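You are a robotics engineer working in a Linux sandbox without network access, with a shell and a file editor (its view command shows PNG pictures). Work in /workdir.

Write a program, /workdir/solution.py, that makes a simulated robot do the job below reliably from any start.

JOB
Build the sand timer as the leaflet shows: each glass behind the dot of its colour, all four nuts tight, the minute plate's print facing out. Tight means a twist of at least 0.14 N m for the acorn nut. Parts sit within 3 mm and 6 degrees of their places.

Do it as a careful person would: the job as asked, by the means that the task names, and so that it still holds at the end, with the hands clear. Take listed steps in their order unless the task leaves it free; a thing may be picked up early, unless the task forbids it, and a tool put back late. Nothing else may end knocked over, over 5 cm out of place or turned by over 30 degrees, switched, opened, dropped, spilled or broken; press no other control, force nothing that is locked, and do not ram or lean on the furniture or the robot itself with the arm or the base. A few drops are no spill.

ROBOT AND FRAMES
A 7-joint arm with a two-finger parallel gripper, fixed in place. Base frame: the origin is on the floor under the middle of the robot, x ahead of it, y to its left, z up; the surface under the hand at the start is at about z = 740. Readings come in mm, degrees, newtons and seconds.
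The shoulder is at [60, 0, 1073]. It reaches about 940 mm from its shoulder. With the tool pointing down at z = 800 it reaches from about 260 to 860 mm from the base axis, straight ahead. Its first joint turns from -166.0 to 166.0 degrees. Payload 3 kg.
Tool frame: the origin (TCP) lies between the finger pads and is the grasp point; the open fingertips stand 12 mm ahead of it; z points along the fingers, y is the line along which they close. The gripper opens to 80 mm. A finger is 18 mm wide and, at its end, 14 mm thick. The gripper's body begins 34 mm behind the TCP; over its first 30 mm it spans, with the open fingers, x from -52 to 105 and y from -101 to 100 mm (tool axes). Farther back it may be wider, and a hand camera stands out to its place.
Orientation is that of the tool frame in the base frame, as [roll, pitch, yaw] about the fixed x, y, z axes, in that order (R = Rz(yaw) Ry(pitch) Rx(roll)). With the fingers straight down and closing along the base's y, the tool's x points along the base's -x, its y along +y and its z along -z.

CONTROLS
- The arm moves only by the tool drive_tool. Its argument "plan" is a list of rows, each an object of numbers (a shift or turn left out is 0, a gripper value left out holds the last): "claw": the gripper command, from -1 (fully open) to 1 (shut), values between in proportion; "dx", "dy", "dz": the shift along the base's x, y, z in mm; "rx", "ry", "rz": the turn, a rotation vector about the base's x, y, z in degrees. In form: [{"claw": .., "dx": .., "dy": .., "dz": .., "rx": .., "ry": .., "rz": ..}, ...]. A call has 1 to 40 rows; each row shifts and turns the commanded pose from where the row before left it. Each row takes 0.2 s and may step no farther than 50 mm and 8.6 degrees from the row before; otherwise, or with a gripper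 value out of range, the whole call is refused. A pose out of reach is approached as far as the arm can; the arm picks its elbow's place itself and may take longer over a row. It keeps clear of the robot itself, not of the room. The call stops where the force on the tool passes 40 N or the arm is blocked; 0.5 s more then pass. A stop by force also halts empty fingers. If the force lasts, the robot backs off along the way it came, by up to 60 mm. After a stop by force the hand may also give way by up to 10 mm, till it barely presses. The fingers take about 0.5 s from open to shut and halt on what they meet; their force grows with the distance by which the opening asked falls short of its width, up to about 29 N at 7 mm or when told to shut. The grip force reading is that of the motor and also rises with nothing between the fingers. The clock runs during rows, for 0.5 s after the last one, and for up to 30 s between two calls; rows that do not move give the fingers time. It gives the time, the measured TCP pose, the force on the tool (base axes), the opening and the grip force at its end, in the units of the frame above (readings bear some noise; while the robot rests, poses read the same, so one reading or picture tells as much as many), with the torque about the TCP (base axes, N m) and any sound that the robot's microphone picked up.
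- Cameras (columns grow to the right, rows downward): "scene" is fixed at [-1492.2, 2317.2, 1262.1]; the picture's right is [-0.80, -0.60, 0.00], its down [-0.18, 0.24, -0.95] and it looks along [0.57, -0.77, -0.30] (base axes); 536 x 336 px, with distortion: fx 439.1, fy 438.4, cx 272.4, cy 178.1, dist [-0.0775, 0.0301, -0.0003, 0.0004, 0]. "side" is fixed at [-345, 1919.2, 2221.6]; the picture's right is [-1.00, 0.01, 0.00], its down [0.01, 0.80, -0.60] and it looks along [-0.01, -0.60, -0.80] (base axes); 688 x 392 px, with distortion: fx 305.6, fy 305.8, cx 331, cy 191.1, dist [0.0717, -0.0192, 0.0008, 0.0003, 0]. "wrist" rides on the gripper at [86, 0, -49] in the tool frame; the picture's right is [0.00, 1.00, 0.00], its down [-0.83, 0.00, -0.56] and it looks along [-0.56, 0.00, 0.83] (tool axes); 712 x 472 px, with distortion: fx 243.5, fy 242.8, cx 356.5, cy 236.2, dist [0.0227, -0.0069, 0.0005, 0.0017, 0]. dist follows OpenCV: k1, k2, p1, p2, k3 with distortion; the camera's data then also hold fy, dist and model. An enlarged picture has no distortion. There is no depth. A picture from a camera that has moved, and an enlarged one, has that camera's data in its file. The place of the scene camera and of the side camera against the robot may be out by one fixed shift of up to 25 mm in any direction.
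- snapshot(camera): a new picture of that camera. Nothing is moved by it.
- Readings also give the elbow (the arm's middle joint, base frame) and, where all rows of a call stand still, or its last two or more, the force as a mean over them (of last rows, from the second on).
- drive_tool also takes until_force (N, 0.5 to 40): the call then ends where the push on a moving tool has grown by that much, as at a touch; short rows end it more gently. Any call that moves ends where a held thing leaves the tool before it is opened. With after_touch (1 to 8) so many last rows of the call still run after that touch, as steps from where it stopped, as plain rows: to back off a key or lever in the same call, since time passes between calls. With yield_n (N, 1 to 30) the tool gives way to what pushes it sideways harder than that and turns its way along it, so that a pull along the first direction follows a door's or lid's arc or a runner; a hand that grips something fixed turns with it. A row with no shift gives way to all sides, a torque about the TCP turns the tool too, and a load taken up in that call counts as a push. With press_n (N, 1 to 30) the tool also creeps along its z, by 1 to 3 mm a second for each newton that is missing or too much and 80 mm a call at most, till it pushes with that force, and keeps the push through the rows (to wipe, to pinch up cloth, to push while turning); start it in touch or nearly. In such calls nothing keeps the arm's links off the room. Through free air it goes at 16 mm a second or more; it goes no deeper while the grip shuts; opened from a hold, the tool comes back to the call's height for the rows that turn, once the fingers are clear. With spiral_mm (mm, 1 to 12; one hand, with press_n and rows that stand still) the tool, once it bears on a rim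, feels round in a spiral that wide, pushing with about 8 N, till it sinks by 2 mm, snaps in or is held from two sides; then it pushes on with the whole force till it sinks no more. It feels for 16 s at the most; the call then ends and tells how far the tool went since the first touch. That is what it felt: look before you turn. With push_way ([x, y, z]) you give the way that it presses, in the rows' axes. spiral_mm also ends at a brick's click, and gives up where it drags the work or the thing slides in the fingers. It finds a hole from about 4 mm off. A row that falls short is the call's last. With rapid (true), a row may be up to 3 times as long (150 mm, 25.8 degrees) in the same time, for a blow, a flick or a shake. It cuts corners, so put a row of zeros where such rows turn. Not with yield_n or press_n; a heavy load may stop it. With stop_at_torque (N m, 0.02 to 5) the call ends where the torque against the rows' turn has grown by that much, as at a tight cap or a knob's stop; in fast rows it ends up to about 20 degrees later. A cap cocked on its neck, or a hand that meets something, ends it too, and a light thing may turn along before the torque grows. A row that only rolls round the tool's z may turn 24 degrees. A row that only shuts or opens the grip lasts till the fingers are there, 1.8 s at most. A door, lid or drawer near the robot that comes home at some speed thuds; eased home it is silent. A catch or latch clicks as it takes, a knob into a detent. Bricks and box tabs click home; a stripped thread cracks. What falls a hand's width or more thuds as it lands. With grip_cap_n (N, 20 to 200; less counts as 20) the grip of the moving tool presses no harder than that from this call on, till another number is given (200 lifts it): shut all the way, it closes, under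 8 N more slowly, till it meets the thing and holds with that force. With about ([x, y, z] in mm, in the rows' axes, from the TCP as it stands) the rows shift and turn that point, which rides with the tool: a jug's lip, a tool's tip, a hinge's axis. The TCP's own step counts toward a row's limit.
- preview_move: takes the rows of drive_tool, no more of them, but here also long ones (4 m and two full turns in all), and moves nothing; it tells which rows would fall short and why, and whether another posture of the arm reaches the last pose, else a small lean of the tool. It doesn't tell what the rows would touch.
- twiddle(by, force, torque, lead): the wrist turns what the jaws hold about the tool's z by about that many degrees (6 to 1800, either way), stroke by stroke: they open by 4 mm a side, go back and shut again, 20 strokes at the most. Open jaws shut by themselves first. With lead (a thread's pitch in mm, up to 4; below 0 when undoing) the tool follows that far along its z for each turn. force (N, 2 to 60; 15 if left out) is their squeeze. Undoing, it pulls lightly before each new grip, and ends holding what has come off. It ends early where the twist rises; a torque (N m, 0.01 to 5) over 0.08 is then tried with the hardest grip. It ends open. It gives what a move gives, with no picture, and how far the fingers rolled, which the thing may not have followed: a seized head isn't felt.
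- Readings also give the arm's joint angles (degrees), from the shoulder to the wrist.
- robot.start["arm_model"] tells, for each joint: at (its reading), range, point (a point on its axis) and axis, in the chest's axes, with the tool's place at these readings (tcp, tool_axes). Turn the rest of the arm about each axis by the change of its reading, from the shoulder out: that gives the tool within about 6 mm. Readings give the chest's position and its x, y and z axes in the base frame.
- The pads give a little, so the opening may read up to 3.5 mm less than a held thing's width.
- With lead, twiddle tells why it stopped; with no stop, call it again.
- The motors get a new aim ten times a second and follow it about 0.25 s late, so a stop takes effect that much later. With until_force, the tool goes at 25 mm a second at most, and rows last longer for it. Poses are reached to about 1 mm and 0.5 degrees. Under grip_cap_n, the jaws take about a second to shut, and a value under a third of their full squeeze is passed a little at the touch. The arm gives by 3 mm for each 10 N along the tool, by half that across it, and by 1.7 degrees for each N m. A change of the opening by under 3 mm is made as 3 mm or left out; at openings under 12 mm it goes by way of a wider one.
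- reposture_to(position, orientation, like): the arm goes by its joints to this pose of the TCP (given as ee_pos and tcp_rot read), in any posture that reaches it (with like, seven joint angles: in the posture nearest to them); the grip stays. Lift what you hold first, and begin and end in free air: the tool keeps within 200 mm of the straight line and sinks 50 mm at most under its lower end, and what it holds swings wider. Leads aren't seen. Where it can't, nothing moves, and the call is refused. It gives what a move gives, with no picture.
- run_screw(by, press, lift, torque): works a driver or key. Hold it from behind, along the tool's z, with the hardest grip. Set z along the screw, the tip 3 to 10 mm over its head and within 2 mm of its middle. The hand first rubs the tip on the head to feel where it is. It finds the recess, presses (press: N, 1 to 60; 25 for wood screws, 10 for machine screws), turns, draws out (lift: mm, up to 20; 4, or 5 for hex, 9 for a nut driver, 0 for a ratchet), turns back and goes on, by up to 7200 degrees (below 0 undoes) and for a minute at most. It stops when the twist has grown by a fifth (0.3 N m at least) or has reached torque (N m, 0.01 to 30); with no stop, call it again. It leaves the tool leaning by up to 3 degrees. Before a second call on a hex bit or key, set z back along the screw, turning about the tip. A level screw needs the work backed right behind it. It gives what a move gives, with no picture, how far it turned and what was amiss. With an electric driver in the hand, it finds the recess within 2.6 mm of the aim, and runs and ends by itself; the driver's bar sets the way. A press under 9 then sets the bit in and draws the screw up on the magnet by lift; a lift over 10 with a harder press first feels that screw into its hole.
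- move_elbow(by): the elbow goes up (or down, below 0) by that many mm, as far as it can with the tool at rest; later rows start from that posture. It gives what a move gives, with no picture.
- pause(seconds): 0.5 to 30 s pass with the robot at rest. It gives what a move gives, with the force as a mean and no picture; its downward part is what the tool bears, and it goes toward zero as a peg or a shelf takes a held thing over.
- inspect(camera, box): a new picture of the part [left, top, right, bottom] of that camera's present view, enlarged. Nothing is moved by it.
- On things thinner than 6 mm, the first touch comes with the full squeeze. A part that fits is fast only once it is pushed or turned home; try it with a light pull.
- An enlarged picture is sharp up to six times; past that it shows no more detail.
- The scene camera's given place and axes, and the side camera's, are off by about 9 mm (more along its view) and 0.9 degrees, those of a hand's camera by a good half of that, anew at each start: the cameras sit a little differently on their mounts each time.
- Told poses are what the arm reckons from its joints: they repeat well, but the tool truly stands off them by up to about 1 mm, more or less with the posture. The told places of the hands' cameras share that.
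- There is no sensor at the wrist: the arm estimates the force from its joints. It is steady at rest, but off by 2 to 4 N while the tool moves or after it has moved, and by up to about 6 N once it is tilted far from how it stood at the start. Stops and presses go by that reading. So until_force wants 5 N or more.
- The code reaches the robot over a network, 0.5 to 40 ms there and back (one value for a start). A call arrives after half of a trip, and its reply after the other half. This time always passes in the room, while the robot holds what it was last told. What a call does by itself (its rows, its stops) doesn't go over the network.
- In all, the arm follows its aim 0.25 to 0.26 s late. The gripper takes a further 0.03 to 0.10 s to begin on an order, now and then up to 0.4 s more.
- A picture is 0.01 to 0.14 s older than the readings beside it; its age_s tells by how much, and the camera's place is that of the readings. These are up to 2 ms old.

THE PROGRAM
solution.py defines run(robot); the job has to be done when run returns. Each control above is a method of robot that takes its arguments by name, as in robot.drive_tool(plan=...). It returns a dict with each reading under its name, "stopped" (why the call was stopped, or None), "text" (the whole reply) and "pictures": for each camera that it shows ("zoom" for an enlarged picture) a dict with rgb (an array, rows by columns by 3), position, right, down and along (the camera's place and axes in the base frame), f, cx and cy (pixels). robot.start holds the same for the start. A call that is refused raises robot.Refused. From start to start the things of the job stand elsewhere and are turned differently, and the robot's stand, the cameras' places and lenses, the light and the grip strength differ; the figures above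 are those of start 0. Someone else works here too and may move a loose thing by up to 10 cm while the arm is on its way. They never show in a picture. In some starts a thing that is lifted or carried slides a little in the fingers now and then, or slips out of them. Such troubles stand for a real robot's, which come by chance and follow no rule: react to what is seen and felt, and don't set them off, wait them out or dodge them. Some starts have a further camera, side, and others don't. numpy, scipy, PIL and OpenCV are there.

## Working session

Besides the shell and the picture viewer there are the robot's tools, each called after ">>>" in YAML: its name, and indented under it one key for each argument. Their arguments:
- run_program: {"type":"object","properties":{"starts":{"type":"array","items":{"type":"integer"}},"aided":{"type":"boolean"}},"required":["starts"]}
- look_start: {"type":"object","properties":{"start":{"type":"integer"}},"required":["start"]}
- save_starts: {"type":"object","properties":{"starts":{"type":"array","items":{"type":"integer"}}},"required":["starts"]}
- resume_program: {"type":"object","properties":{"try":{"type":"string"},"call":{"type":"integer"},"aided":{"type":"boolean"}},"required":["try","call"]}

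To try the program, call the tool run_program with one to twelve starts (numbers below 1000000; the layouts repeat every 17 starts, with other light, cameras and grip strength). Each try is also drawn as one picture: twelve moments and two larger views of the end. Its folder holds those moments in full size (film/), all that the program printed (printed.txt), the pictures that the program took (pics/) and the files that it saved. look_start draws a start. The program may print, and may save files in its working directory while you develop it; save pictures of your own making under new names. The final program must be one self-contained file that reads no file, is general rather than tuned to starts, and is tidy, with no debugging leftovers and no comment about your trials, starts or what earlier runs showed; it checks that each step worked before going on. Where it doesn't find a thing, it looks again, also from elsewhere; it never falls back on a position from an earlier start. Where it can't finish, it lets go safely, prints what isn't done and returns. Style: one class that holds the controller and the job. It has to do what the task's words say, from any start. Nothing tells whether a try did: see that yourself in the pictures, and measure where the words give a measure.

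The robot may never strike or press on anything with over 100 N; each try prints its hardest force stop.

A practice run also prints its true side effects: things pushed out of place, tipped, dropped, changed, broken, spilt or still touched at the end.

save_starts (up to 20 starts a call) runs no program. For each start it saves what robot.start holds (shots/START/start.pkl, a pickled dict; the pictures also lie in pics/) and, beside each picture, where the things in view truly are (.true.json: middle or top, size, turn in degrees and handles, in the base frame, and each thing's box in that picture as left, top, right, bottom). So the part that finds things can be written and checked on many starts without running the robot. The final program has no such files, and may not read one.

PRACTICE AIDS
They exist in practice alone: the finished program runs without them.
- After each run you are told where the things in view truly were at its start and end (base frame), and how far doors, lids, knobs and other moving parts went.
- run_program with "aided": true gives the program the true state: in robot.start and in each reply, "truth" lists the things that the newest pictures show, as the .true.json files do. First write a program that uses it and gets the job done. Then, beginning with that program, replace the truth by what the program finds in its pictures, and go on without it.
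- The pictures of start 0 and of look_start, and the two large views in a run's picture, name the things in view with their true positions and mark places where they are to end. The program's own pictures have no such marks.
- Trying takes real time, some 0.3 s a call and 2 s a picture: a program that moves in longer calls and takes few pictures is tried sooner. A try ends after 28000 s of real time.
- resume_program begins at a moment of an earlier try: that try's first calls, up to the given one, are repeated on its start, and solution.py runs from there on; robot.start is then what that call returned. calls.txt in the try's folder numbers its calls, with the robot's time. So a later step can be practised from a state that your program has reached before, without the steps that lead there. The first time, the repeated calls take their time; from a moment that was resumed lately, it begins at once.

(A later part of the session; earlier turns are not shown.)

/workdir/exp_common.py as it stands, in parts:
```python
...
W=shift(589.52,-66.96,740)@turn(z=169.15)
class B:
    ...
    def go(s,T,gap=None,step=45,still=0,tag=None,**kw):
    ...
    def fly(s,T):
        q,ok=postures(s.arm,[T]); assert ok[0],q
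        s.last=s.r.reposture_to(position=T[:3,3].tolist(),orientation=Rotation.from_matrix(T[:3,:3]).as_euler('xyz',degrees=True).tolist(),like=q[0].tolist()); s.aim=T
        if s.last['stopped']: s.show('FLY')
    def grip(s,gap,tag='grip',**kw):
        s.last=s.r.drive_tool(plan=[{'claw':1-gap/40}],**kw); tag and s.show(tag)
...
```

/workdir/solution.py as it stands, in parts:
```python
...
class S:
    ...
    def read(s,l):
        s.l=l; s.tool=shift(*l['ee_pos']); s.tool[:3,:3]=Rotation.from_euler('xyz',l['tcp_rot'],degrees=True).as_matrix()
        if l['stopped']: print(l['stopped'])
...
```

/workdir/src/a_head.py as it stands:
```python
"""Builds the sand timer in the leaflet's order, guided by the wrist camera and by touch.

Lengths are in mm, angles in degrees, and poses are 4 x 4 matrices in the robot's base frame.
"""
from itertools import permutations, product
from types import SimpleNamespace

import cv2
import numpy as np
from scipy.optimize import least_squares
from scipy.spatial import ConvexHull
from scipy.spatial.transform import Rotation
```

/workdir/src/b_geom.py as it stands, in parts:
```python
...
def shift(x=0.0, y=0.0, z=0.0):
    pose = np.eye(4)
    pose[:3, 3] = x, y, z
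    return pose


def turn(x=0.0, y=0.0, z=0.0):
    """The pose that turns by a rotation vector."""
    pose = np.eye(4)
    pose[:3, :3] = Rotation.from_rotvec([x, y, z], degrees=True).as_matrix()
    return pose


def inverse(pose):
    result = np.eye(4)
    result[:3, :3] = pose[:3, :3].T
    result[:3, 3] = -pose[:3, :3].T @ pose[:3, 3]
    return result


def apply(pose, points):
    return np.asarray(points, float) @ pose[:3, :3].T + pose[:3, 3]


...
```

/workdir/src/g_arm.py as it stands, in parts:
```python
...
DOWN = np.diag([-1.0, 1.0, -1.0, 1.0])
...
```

View /workdir/v/a.png

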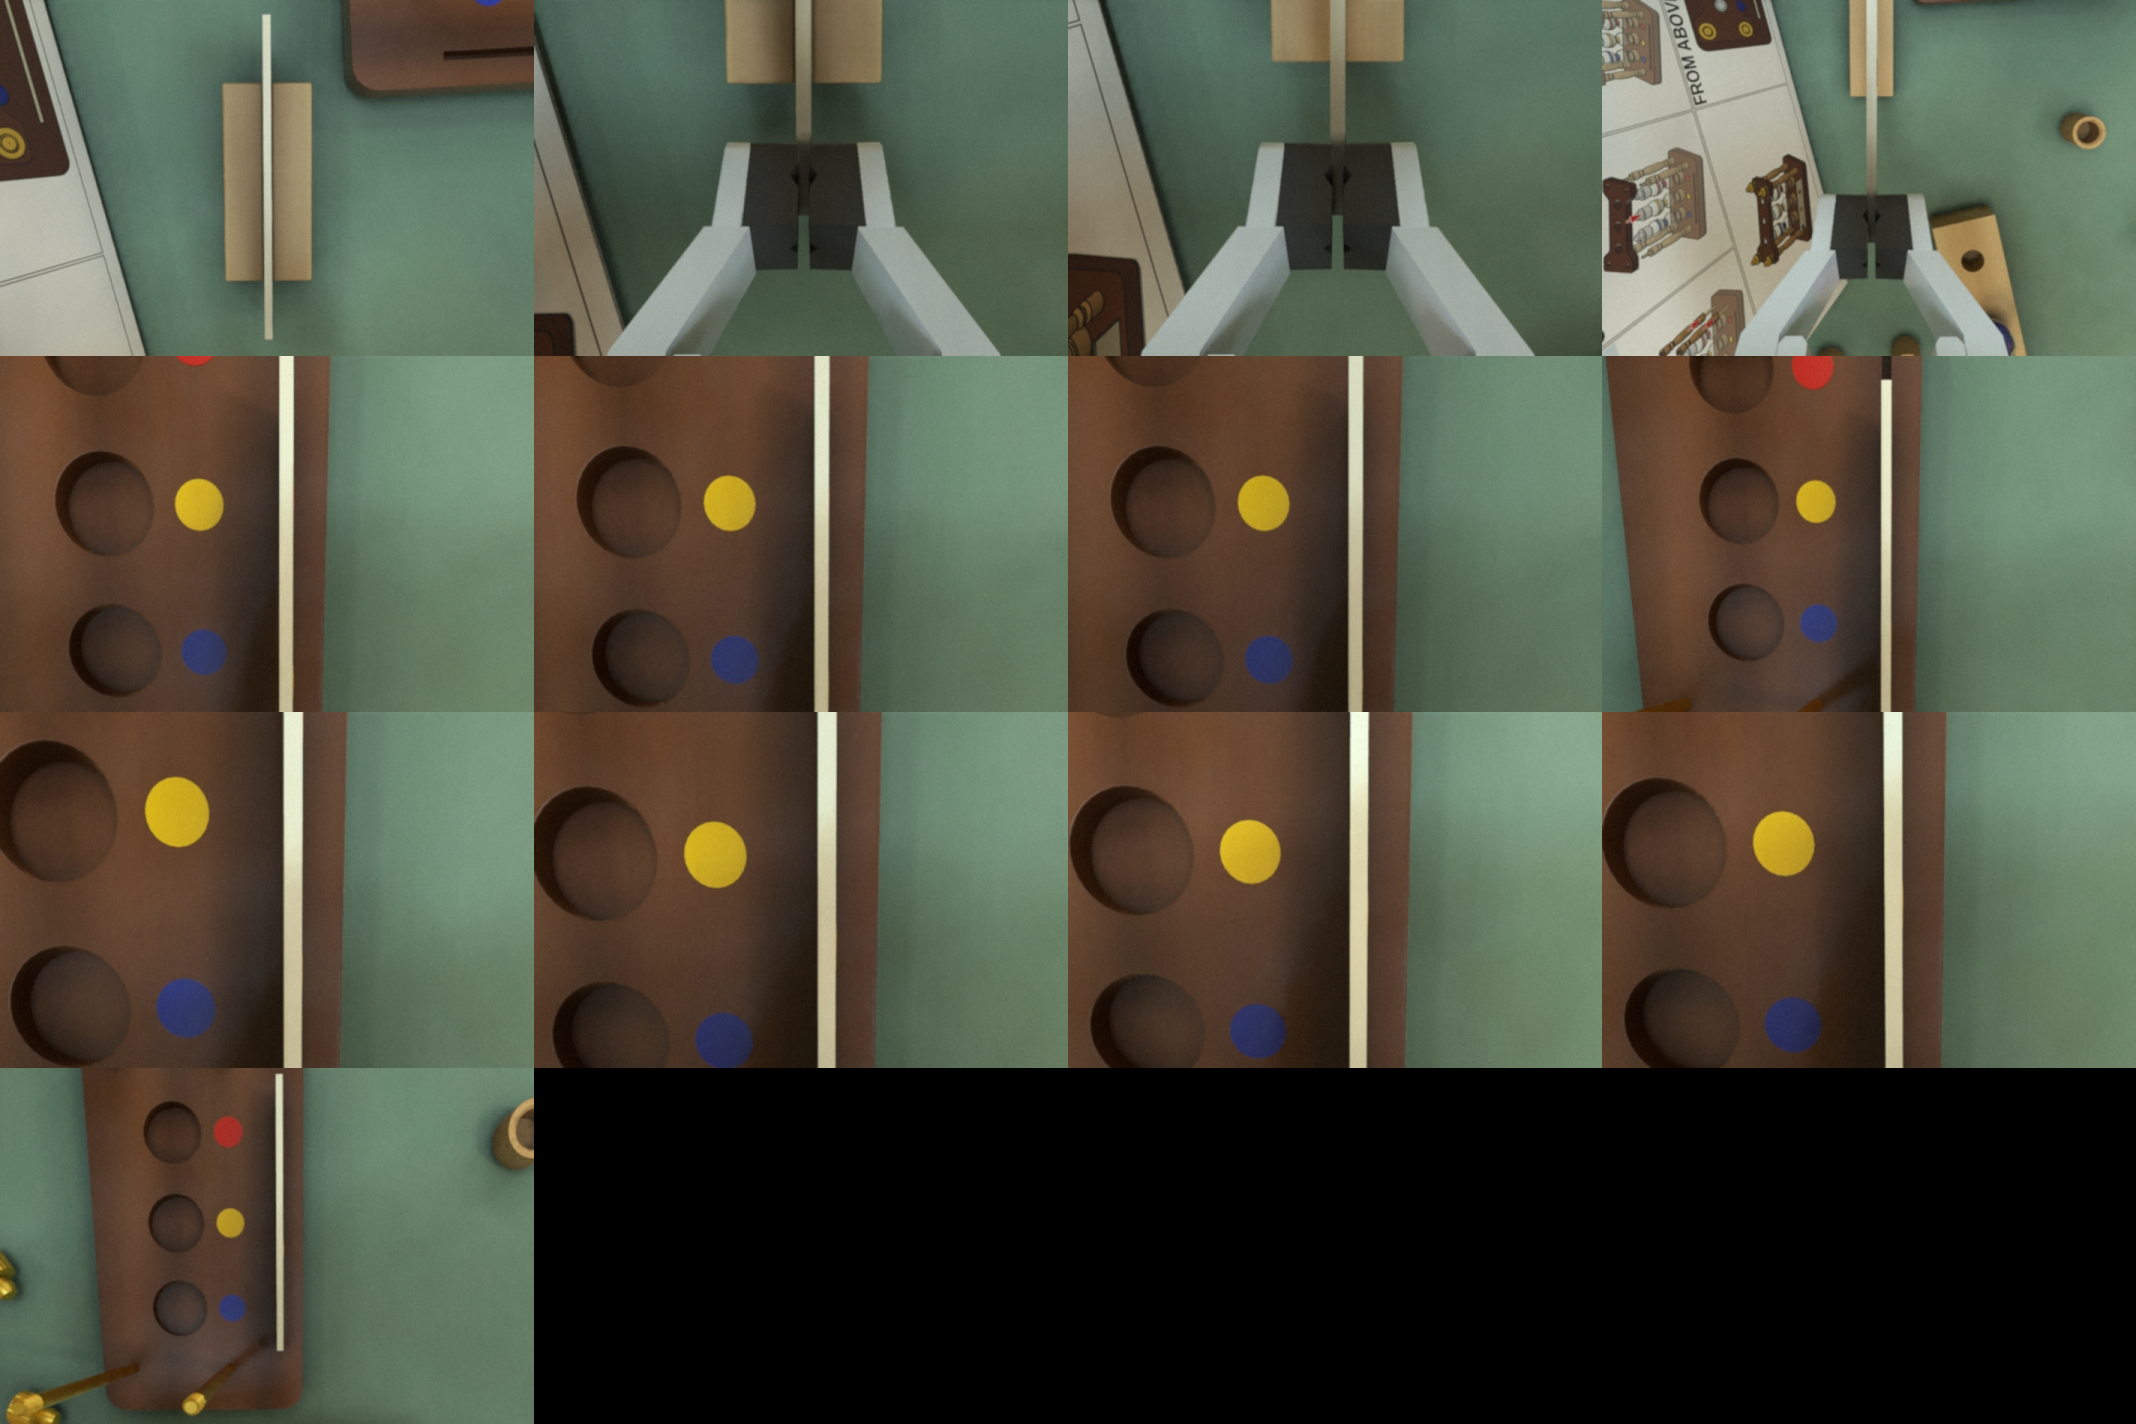

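```bash
cd /workdir && cat > exp13.py <<'EOF'
def run(robot):
    b=B(robot)
    k={522:0,391:1,397:2,450:3}[min((522,391,397,450),key=lambda x:abs(x+.4-robot.start['ee_pos'][0]))]
    b.grip(0,tag='')
    def probe(yaw,xt,yt,rod,deep=108):
        T=W@shift(*rod,137)@turn(z=yaw+180)@DOWN@shift(-xt,-yt,0)
        b.go(shift(z=-28)@T,still=1)
        a=b.aim
        b.last=b.r.drive_tool(plan=[{'dz':-4}]*int((deep-28)/4),until_force=5)
        p=apply(inverse(b.T),apply(W,[*rod,137])); hit=bool(b.last['stopped'])
        b.aim=b.T if hit else shift(z=-4*int((deep-28)/4))@a
        print(xt,yt,'HIT' if hit else 'free',np.round(p,1))
        b.go(shift(z=-28)@T)
        return hit
    if k in(0,1):
        s=1 if k==0 else -1
        # camera side; tool x along base -x; tool y = DOWN keeps +y -> base y after yaw 180+180
        rod=(80,28*s)
        b.fly(W@shift(160,10*s,200)@turn(z=360)@DOWN)
        for xt in (38,50,65,80,95,104):
            for yt in (24,22,20,18,15,11,6,0):
                if probe(180,xt,yt*s,rod): break
        for xt in (112,108,104,90,75,60,45):
            probe(180,xt,0,rod)
    if k==2:
        for s in (1,-1):
            rod=(80,28*s)
            b.fly(W@shift(130,10*s,200)@turn(z=180)@DOWN)
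            for xt in (-36,-48):
                for yt in (22,19,17,15,12,8,0):
                    if probe(0,xt,-yt*s,rod): break
        for xt in (-58,-55,-52,-40): probe(0,xt,0,rod)
    if k==3:
        rod=(80,28)
        b.fly(W@shift(130,0,200)@turn(z=360)@DOWN)
        for yt in (40,):
            for xt in (36,34,32,30,28,26,24,22):
                probe(180,xt,yt,rod,deep=96)
        b.fly(W@shift(130,0,200)@turn(z=180)@DOWN)
        for xt in (36,34,32,30,28,26,24,22):
            probe(0,-xt,-40,rod,deep=96)
EOF
cat src/a_head.py src/b_geom.py src/d_vision.py src/g_arm.py exp_common.py exp13.py > solution.py; python -c "import ast;ast.parse(open('solution.py').read())"
```

```text
(no output)
```

>>> run_program:
  starts: [0,17,34,51]

```text
start 0: the program ran to its end; ended at 275 s after 137 calls; force stops 0; side effects: none; picture: runs/015_start0/film.png
truly, at the start (base frame, mm): timer base middle [591.0, -55.0, 808.0], turned 169.0 degrees; cork seat middle [575.0, 134.0, 750.0], turned 59.0 degrees; blue sand glass middle [705.0, 300.0, 793.0], turned 90.0 degrees; steel cap middle [424.0, 133.0, 753.0], turned -48.0 degrees; cork seat middle [870.0, 317.0, 750.0], turned 102.0 degrees; yellow sand glass middle [660.0, 74.0, 787.0], turned 147.0 degrees; steel cap middle [518.0, 261.0, 753.0], turned -25.0 degrees; cork seat middle [791.0, 323.0, 750.0], turned 147.0 degrees; red sand glass middle [705.0, 370.0, 793.0], turned 90.0 degrees; steel cap middle [498.0, 351.0, 753.0], turned -31.0 degrees; spindle middle [752.0, -257.0, 796.0], turned 86.0 degrees; spindle middle [748.0, -317.0, 796.0], turned 86.0 degrees; spindle middle [744.0, -376.0, 796.0], turned 86.0 degrees; spindle middle [740.0, -436.0, 796.0],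 turned 86.0 degrees; timer top middle [470.0, -298.0, 746.0], turned 94.0 degrees; minute plate middle [750.0, 11.0, 761.0], turned -104.0 degrees
truly, at the end (base frame, mm): timer base middle [591.0, -56.0, 808.0], turned 169.0 degrees; blue sand glass middle [705.0, 300.0, 793.0], turned 90.0 degrees; steel cap middle [424.0, 133.0, 753.0], turned -48.0 degrees; cork seat middle [870.0, 317.0, 750.0], turned 102.0 degrees; yellow sand glass middle [660.0, 74.0, 787.0], turned 147.0 degrees; cork seat middle [791.0, 323.0, 750.0], turned 147.0 degrees; red sand glass middle [705.0, 370.0, 793.0], turned 90.0 degrees; spindle middle [752.0, -257.0, 796.0], turned 86.0 degrees; spindle middle [748.0, -317.0, 796.0], turned 86.0 degrees; spindle middle [744.0, -376.0, 796.0], turned 86.0 degrees; spindle middle [740.0, -436.0, 796.0], turned 86.0 degrees; timer top middle [470.0, -298.0, 746.0], turned 94.0 degrees; minute plate middle [750.0, 11.0, 761.0], turned -104.0 degrees; slotted block middle [750.0, 11.0, 747.0], turned -104.0 degrees; peg board middle [694.0, -343.0, 760.0], turned -94.0 degrees
38 24 free [  38.    23.2 -107.9]
38 22 free [  37.9   21.3 -107.8]
38 20 free [  38.2   18.9 -107.6]
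38 18 free [  38.    18.  -107.7]
38 15 free [  38.    14.8 -108. ]
38 11 free [  38.    10.8 -108.1]
38 6 HIT [ 37.7   6.8 -89.1]
50 24 free [  49.6   23.4 -107.8]
50 22 free [  49.8   21.3 -108.4]
50 20 free [  50.2   19.4 -108.1]
50 18 free [  49.7   17.4 -108.6]
50 15 free [  50.4   14.3 -107.7]
50 11 free [  50.5   10.4 -108. ]
50 6 HIT [ 50.    5.3 -82.1]
65 24 free [  64.9   24.1 -108.4]
65 22 free [  65.3   22.1 -107.7]
65 20 free [  65.3   20.2 -107.9]
65 18 free [  65.    18.2 -108.3]
65 15 free [  65.3   14.9 -108. ]
65 11 free [  65.6   10.7 -107.8]
65 6 HIT [ 65.3   6.9 -78.1]
80 24 free [  80.4   23.5 -108.7]
80 22 free [  80.    21.4 -107.9]
80 20 free [  79.9   18.9 -107.9]
80 18 free [  80.    17.2 -108.1]
80 15 HIT [  80.6   14.6 -103.9]
95 24 free [  94.8   23.4 -108.8]
95 22 free [  94.2   20.7 -108.6]
95 20 free [  94.3   19.2 -108.3]
95 18 free [  94.2   17.  -108.2]
95 15 free [  94.6   14.1 -108.5]
95 11 HIT [ 94.8  10.2 -49. ]
104 24 free [ 103.3   24.1 -108.8]
104 22 free [ 103.4   22.1 -108.6]
104 20 free [ 103.5   19.8 -108.4]
104 18 free [ 103.4   17.7 -108.4]
104 15 free [ 104.    14.6 -108.5]
104 11 HIT [104.2  10.9 -57.7]
112 0 HIT [112.2   0.6 -68.9]
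108 0 HIT [108.1  -0.2 -63.2]
104 0 HIT [104.2  -0.3 -57.3]
90 0 HIT [ 89.8   0.1 -51.9]
75 0 HIT [ 74.3  -1.  -62.4]
60 0 HIT [ 60.5   0.9 -75.6]
45 0 HIT [ 45.3  -0.7 -81.4]

start 17: the program ran to its end; ended at 269 s after 134 calls; force stops 0; side effects: none; picture: runs/015_start17/film.png
truly, at the start (base frame, mm): timer base middle [591.0, -55.0, 808.0], turned 169.0 degrees; cork seat middle [575.0, 134.0, 750.0], turned 59.0 degrees; blue sand glass middle [705.0, 300.0, 793.0], turned 90.0 degrees; steel cap middle [424.0, 133.0, 753.0], turned -48.0 degrees; cork seat middle [870.0, 317.0, 750.0], turned 102.0 degrees; yellow sand glass middle [660.0, 74.0, 787.0], turned 147.0 degrees; steel cap middle [518.0, 261.0, 753.0], turned -25.0 degrees; cork seat middle [791.0, 323.0, 750.0], turned 147.0 degrees; red sand glass middle [705.0, 370.0, 793.0], turned 90.0 degrees; steel cap middle [498.0, 351.0, 753.0], turned -31.0 degrees; spindle middle [752.0, -257.0, 796.0], turned 86.0 degrees; spindle middle [748.0, -317.0, 796.0], turned 86.0 degrees; spindle middle [744.0, -376.0, 796.0], turned 86.0 degrees; spindle middle [740.0, -436.0, 796.0], turned 86.0 degrees; timer top middle [470.0, -298.0, 746.0], turned 94.0 degrees; minute plate middle [750.0, 11.0, 761.0], turned -104.0 degrees
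truly, at the end (base frame, mm): timer base middle [591.0, -55.0, 808.0], turned 169.0 degrees; cork seat middle [575.0, 134.0, 750.0], turned 59.0 degrees; blue sand glass middle [705.0, 300.0, 793.0], turned 90.0 degrees; steel cap middle [424.0, 133.0, 753.0], turned -48.0 degrees; cork seat middle [870.0, 317.0, 750.0], turned 102.0 degrees; yellow sand glass middle [660.0, 74.0, 787.0], turned 147.0 degrees; steel cap middle [518.0, 261.0, 753.0], turned -25.0 degrees; cork seat middle [791.0, 323.0, 750.0], turned 147.0 degrees; red sand glass middle [705.0, 370.0, 793.0], turned 90.0 degrees; steel cap middle [498.0, 351.0, 753.0], turned -31.0 degrees; spindle middle [752.0, -257.0, 796.0], turned 86.0 degrees; spindle middle [748.0, -317.0, 796.0], turned 86.0 degrees; spindle middle [744.0, -376.0, 796.0], turned 86.0 degrees; spindle middle [740.0, -436.0, 796.0], turned 86.0 degrees; timer top middle [470.0, -298.0, 746.0], turned 94.0 degrees; minute plate middle [750.0, 11.0, 761.0], turned -104.0 degrees
38 -24 free [  38.2  -24.  -107.8]
38 -22 free [  38.2  -22.  -107.9]
38 -20 free [  38.   -20.1 -107.9]
38 -18 free [  38.3  -18.2 -107.6]
38 -15 free [  38.4  -14.8 -107.8]
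38 -11 free [  38.1  -11.1 -107.7]
38 -6 HIT [ 37.6  -5.9 -87.1]
50 -24 free [  50.1  -24.1 -108.4]
50 -22 free [  49.4  -21.5 -107.8]
50 -20 free [  49.8  -19.9 -108.4]
50 -18 free [  49.6  -17.5 -108.7]
50 -15 free [  49.9  -15.1 -108.1]
50 -11 free [  49.4  -11.3 -108. ]
50 -6 HIT [ 49.8  -6.1 -82.5]
65 -24 free [  65.2  -23.3 -108.1]
65 -22 free [  64.9  -21.6 -107.7]
65 -20 free [  65.8  -19.5 -107.6]
65 -18 free [  65.1  -17.3 -108. ]
65 -15 free [  65.   -14.8 -108.1]
65 -11 free [  65.   -10.3 -107.4]
65 -6 HIT [ 64.3  -6.2 -77. ]
80 -24 free [  81.2  -23.1 -107.6]
80 -22 free [  81.   -21.3 -107.7]
80 -20 free [  80.7  -19.4 -107.9]
80 -18 free [  80.6  -18.  -108.1]
80 -15 HIT [ 80.4 -14.3 -59.6]
95 -24 free [  95.7  -24.7 -108.5]
95 -22 free [  95.2  -22.5 -108.3]
95 -20 free [  94.7  -19.7 -108.9]
95 -18 free [  95.   -17.9 -108.9]
95 -15 HIT [ 95.5 -15.2 -95.5]
104 -24 free [ 103.4  -23.8 -107.9]
104 -22 free [ 103.7  -21.5 -108.6]
104 -20 free [ 103.5  -19.4 -108.8]
104 -18 free [ 104.1  -18.2 -108. ]
104 -15 free [ 103.8  -14.9 -108.2]
104 -11 HIT [103.6 -11.1 -57.2]
112 0 HIT [112.2   0.6 -69.3]
108 0 HIT [108.1   0.5 -63.2]
104 0 HIT [104.2   0.3 -57.3]
90 0 HIT [ 89.1  -0.7 -53. ]
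75 0 HIT [ 75.1   0.4 -62.4]
60 0 HIT [ 60.1  -0.5 -76.1]
45 0 HIT [ 45.6   0.4 -82.3]

start 34: the program ran to its end; ended at 68 s after 39 calls; force stops 1, the hardest at 40 N; side effects: none; picture: runs/015_start34/film.png
truly, at the start (base frame, mm): timer base middle [591.0, -55.0, 808.0], turned 169.0 degrees; cork seat middle [575.0, 134.0, 750.0], turned 59.0 degrees; blue sand glass middle [705.0, 300.0, 793.0], turned 90.0 degrees; steel cap middle [424.0, 133.0, 753.0], turned -48.0 degrees; cork seat middle [870.0, 317.0, 750.0], turned 102.0 degrees; yellow sand glass middle [660.0, 74.0, 787.0], turned 147.0 degrees; steel cap middle [518.0, 261.0, 753.0], turned -25.0 degrees; cork seat middle [791.0, 323.0, 750.0], turned 147.0 degrees; red sand glass middle [705.0, 370.0, 793.0], turned 90.0 degrees; steel cap middle [498.0, 351.0, 753.0], turned -31.0 degrees; spindle middle [752.0, -257.0, 796.0], turned 86.0 degrees; spindle middle [748.0, -317.0, 796.0], turned 86.0 degrees; spindle middle [744.0, -376.0, 796.0], turned 86.0 degrees; spindle middle [740.0, -436.0, 796.0], turned 86.0 degrees; timer top middle [470.0, -298.0, 746.0], turned 94.0 degrees; minute plate middle [750.0, 11.0, 761.0], turned -104.0 degrees
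truly, at the end (base frame, mm): timer base middle [591.0, -55.0, 808.0], turned 169.0 degrees; cork seat middle [575.0, 134.0, 750.0], turned 59.0 degrees; blue sand glass middle [705.0, 300.0, 793.0], turned 90.0 degrees; steel cap middle [424.0, 133.0, 753.0], turned -48.0 degrees; cork seat middle [870.0, 317.0, 750.0], turned 102.0 degrees; yellow sand glass middle [660.0, 74.0, 787.0], turned 147.0 degrees; cork seat middle [791.0, 323.0, 750.0], turned 147.0 degrees; red sand glass middle [705.0, 370.0, 793.0], turned 90.0 degrees; spindle middle [752.0, -257.0, 796.0], turned 86.0 degrees; spindle middle [748.0, -317.0, 796.0], turned 86.0 degrees; spindle middle [744.0, -376.0, 796.0], turned 86.0 degrees; spindle middle [740.0, -436.0, 796.0], turned 86.0 degrees; timer top middle [470.0, -298.0, 746.0], turned 94.0 degrees; minute plate middle [750.0, 11.0, 761.0], turned -104.0 degrees; acorn nut middle [594.0, -179.0, 750.0], turned 113.0 degrees; acorn nut middle [678.0, -178.0, 750.0], turned 147.0 degrees
-36 -22 HIT [ -36.2  -22.7 -105.3]
-48 -22 free [ -47.1  -21.5 -107.8]
-48 -19 free [ -47.2  -18.8 -108.8]
-48 -17 HIT [-47.8 -17.1 -45.4]
-36 22 free [ -36.6   22.4 -108.1]
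-36 19 HIT [-36.   19.4 -55.6]
-48 22 free [ -47.4   22.2 -108.2]
-48 19 HIT [-47.8  19.1 -55.6]
-58 0 free [ -58.1   -0.7 -108.4]
-55 0 free [ -55.1   -0.6 -108.4]
-52 0 HIT [-52.1   0.  -45.4]
-40 0 HIT [-40.   -0.6 -45.4]

start 51: the program ran to its end; ended at 90 s after 51 calls; force stops 1, the hardest at 40 N; side effects: none; picture: runs/015_start51/film.png
truly, at the start (base frame, mm): timer base middle [591.0, -55.0, 808.0], turned 169.0 degrees; cork seat middle [575.0, 134.0, 750.0], turned 60.0 degrees; blue sand glass middle [705.0, 300.0, 793.0], turned 90.0 degrees; steel cap middle [423.0, 133.0, 753.0], turned -48.0 degrees; cork seat middle [870.0, 317.0, 750.0], turned 102.0 degrees; yellow sand glass middle [660.0, 74.0, 787.0], turned 147.0 degrees; steel cap middle [517.0, 261.0, 753.0], turned -25.0 degrees; cork seat middle [791.0, 324.0, 750.0], turned 147.0 degrees; red sand glass middle [705.0, 370.0, 793.0], turned 90.0 degrees; steel cap middle [498.0, 352.0, 753.0], turned -31.0 degrees; spindle middle [752.0, -256.0, 796.0], turned 86.0 degrees; spindle middle [748.0, -316.0, 796.0], turned 86.0 degrees; spindle middle [744.0, -376.0, 796.0], turned 86.0 degrees; spindle middle [740.0, -436.0, 796.0], turned 86.0 degrees; timer top middle [470.0, -298.0, 746.0], turned 94.0 degrees; minute plate middle [750.0, 11.0, 761.0], turned -104.0 degrees
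truly, at the end (base frame, mm): timer base middle [592.0, -55.0, 808.0], turned 169.0 degrees; cork seat middle [575.0, 134.0, 750.0], turned 60.0 degrees; blue sand glass middle [705.0, 300.0, 793.0], turned 90.0 degrees; steel cap middle [423.0, 133.0, 753.0], turned -48.0 degrees; cork seat middle [870.0, 317.0, 750.0], turned 102.0 degrees; yellow sand glass middle [660.0, 74.0, 787.0], turned 147.0 degrees; cork seat middle [791.0, 324.0, 750.0], turned 147.0 degrees; red sand glass middle [705.0, 370.0, 793.0], turned 90.0 degrees; spindle middle [752.0, -256.0, 796.0], turned 86.0 degrees; spindle middle [748.0, -316.0, 796.0], turned 86.0 degrees; spindle middle [744.0, -376.0, 796.0], turned 86.0 degrees; spindle middle [740.0, -436.0, 796.0], turned 86.0 degrees; timer top middle [470.0, -298.0, 746.0], turned 94.0 degrees; minute plate middle [750.0, 11.0, 761.0], turned -104.0 degrees; acorn nut middle [595.0, -179.0, 750.0], turned 113.0 degrees; acorn nut middle [678.0, -178.0, 750.0], turned 147.0 degrees
36 40 free [ 36.4  40.3 -95.8]
34 40 HIT [ 33.8  39.5 -51.2]
32 40 free [ 32.2  40.6 -95.9]
30 40 HIT [ 30.3  40.3 -91.2]
28 40 HIT [ 28.4  40.4 -89.4]
26 40 HIT [ 25.3  40.2 -88.3]
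24 40 HIT [ 24.3  39.5 -87.6]
22 40 HIT [ 22.1  40.8 -86.3]
-36 -40 HIT [-36.1 -40.7 -45.4]
-34 -40 HIT [-33.7 -39.3 -45.4]
-32 -40 HIT [-31.7 -39.6 -45.4]
-30 -40 HIT [-30.7 -40.3 -45. ]
-28 -40 HIT [-27.8 -40.7 -45.6]
-26 -40 HIT [-25.5 -39.2 -86. ]
-24 -40 HIT [-23.8 -40.  -85.3]
-22 -40 HIT [-21.4 -39.8 -82.9]
```

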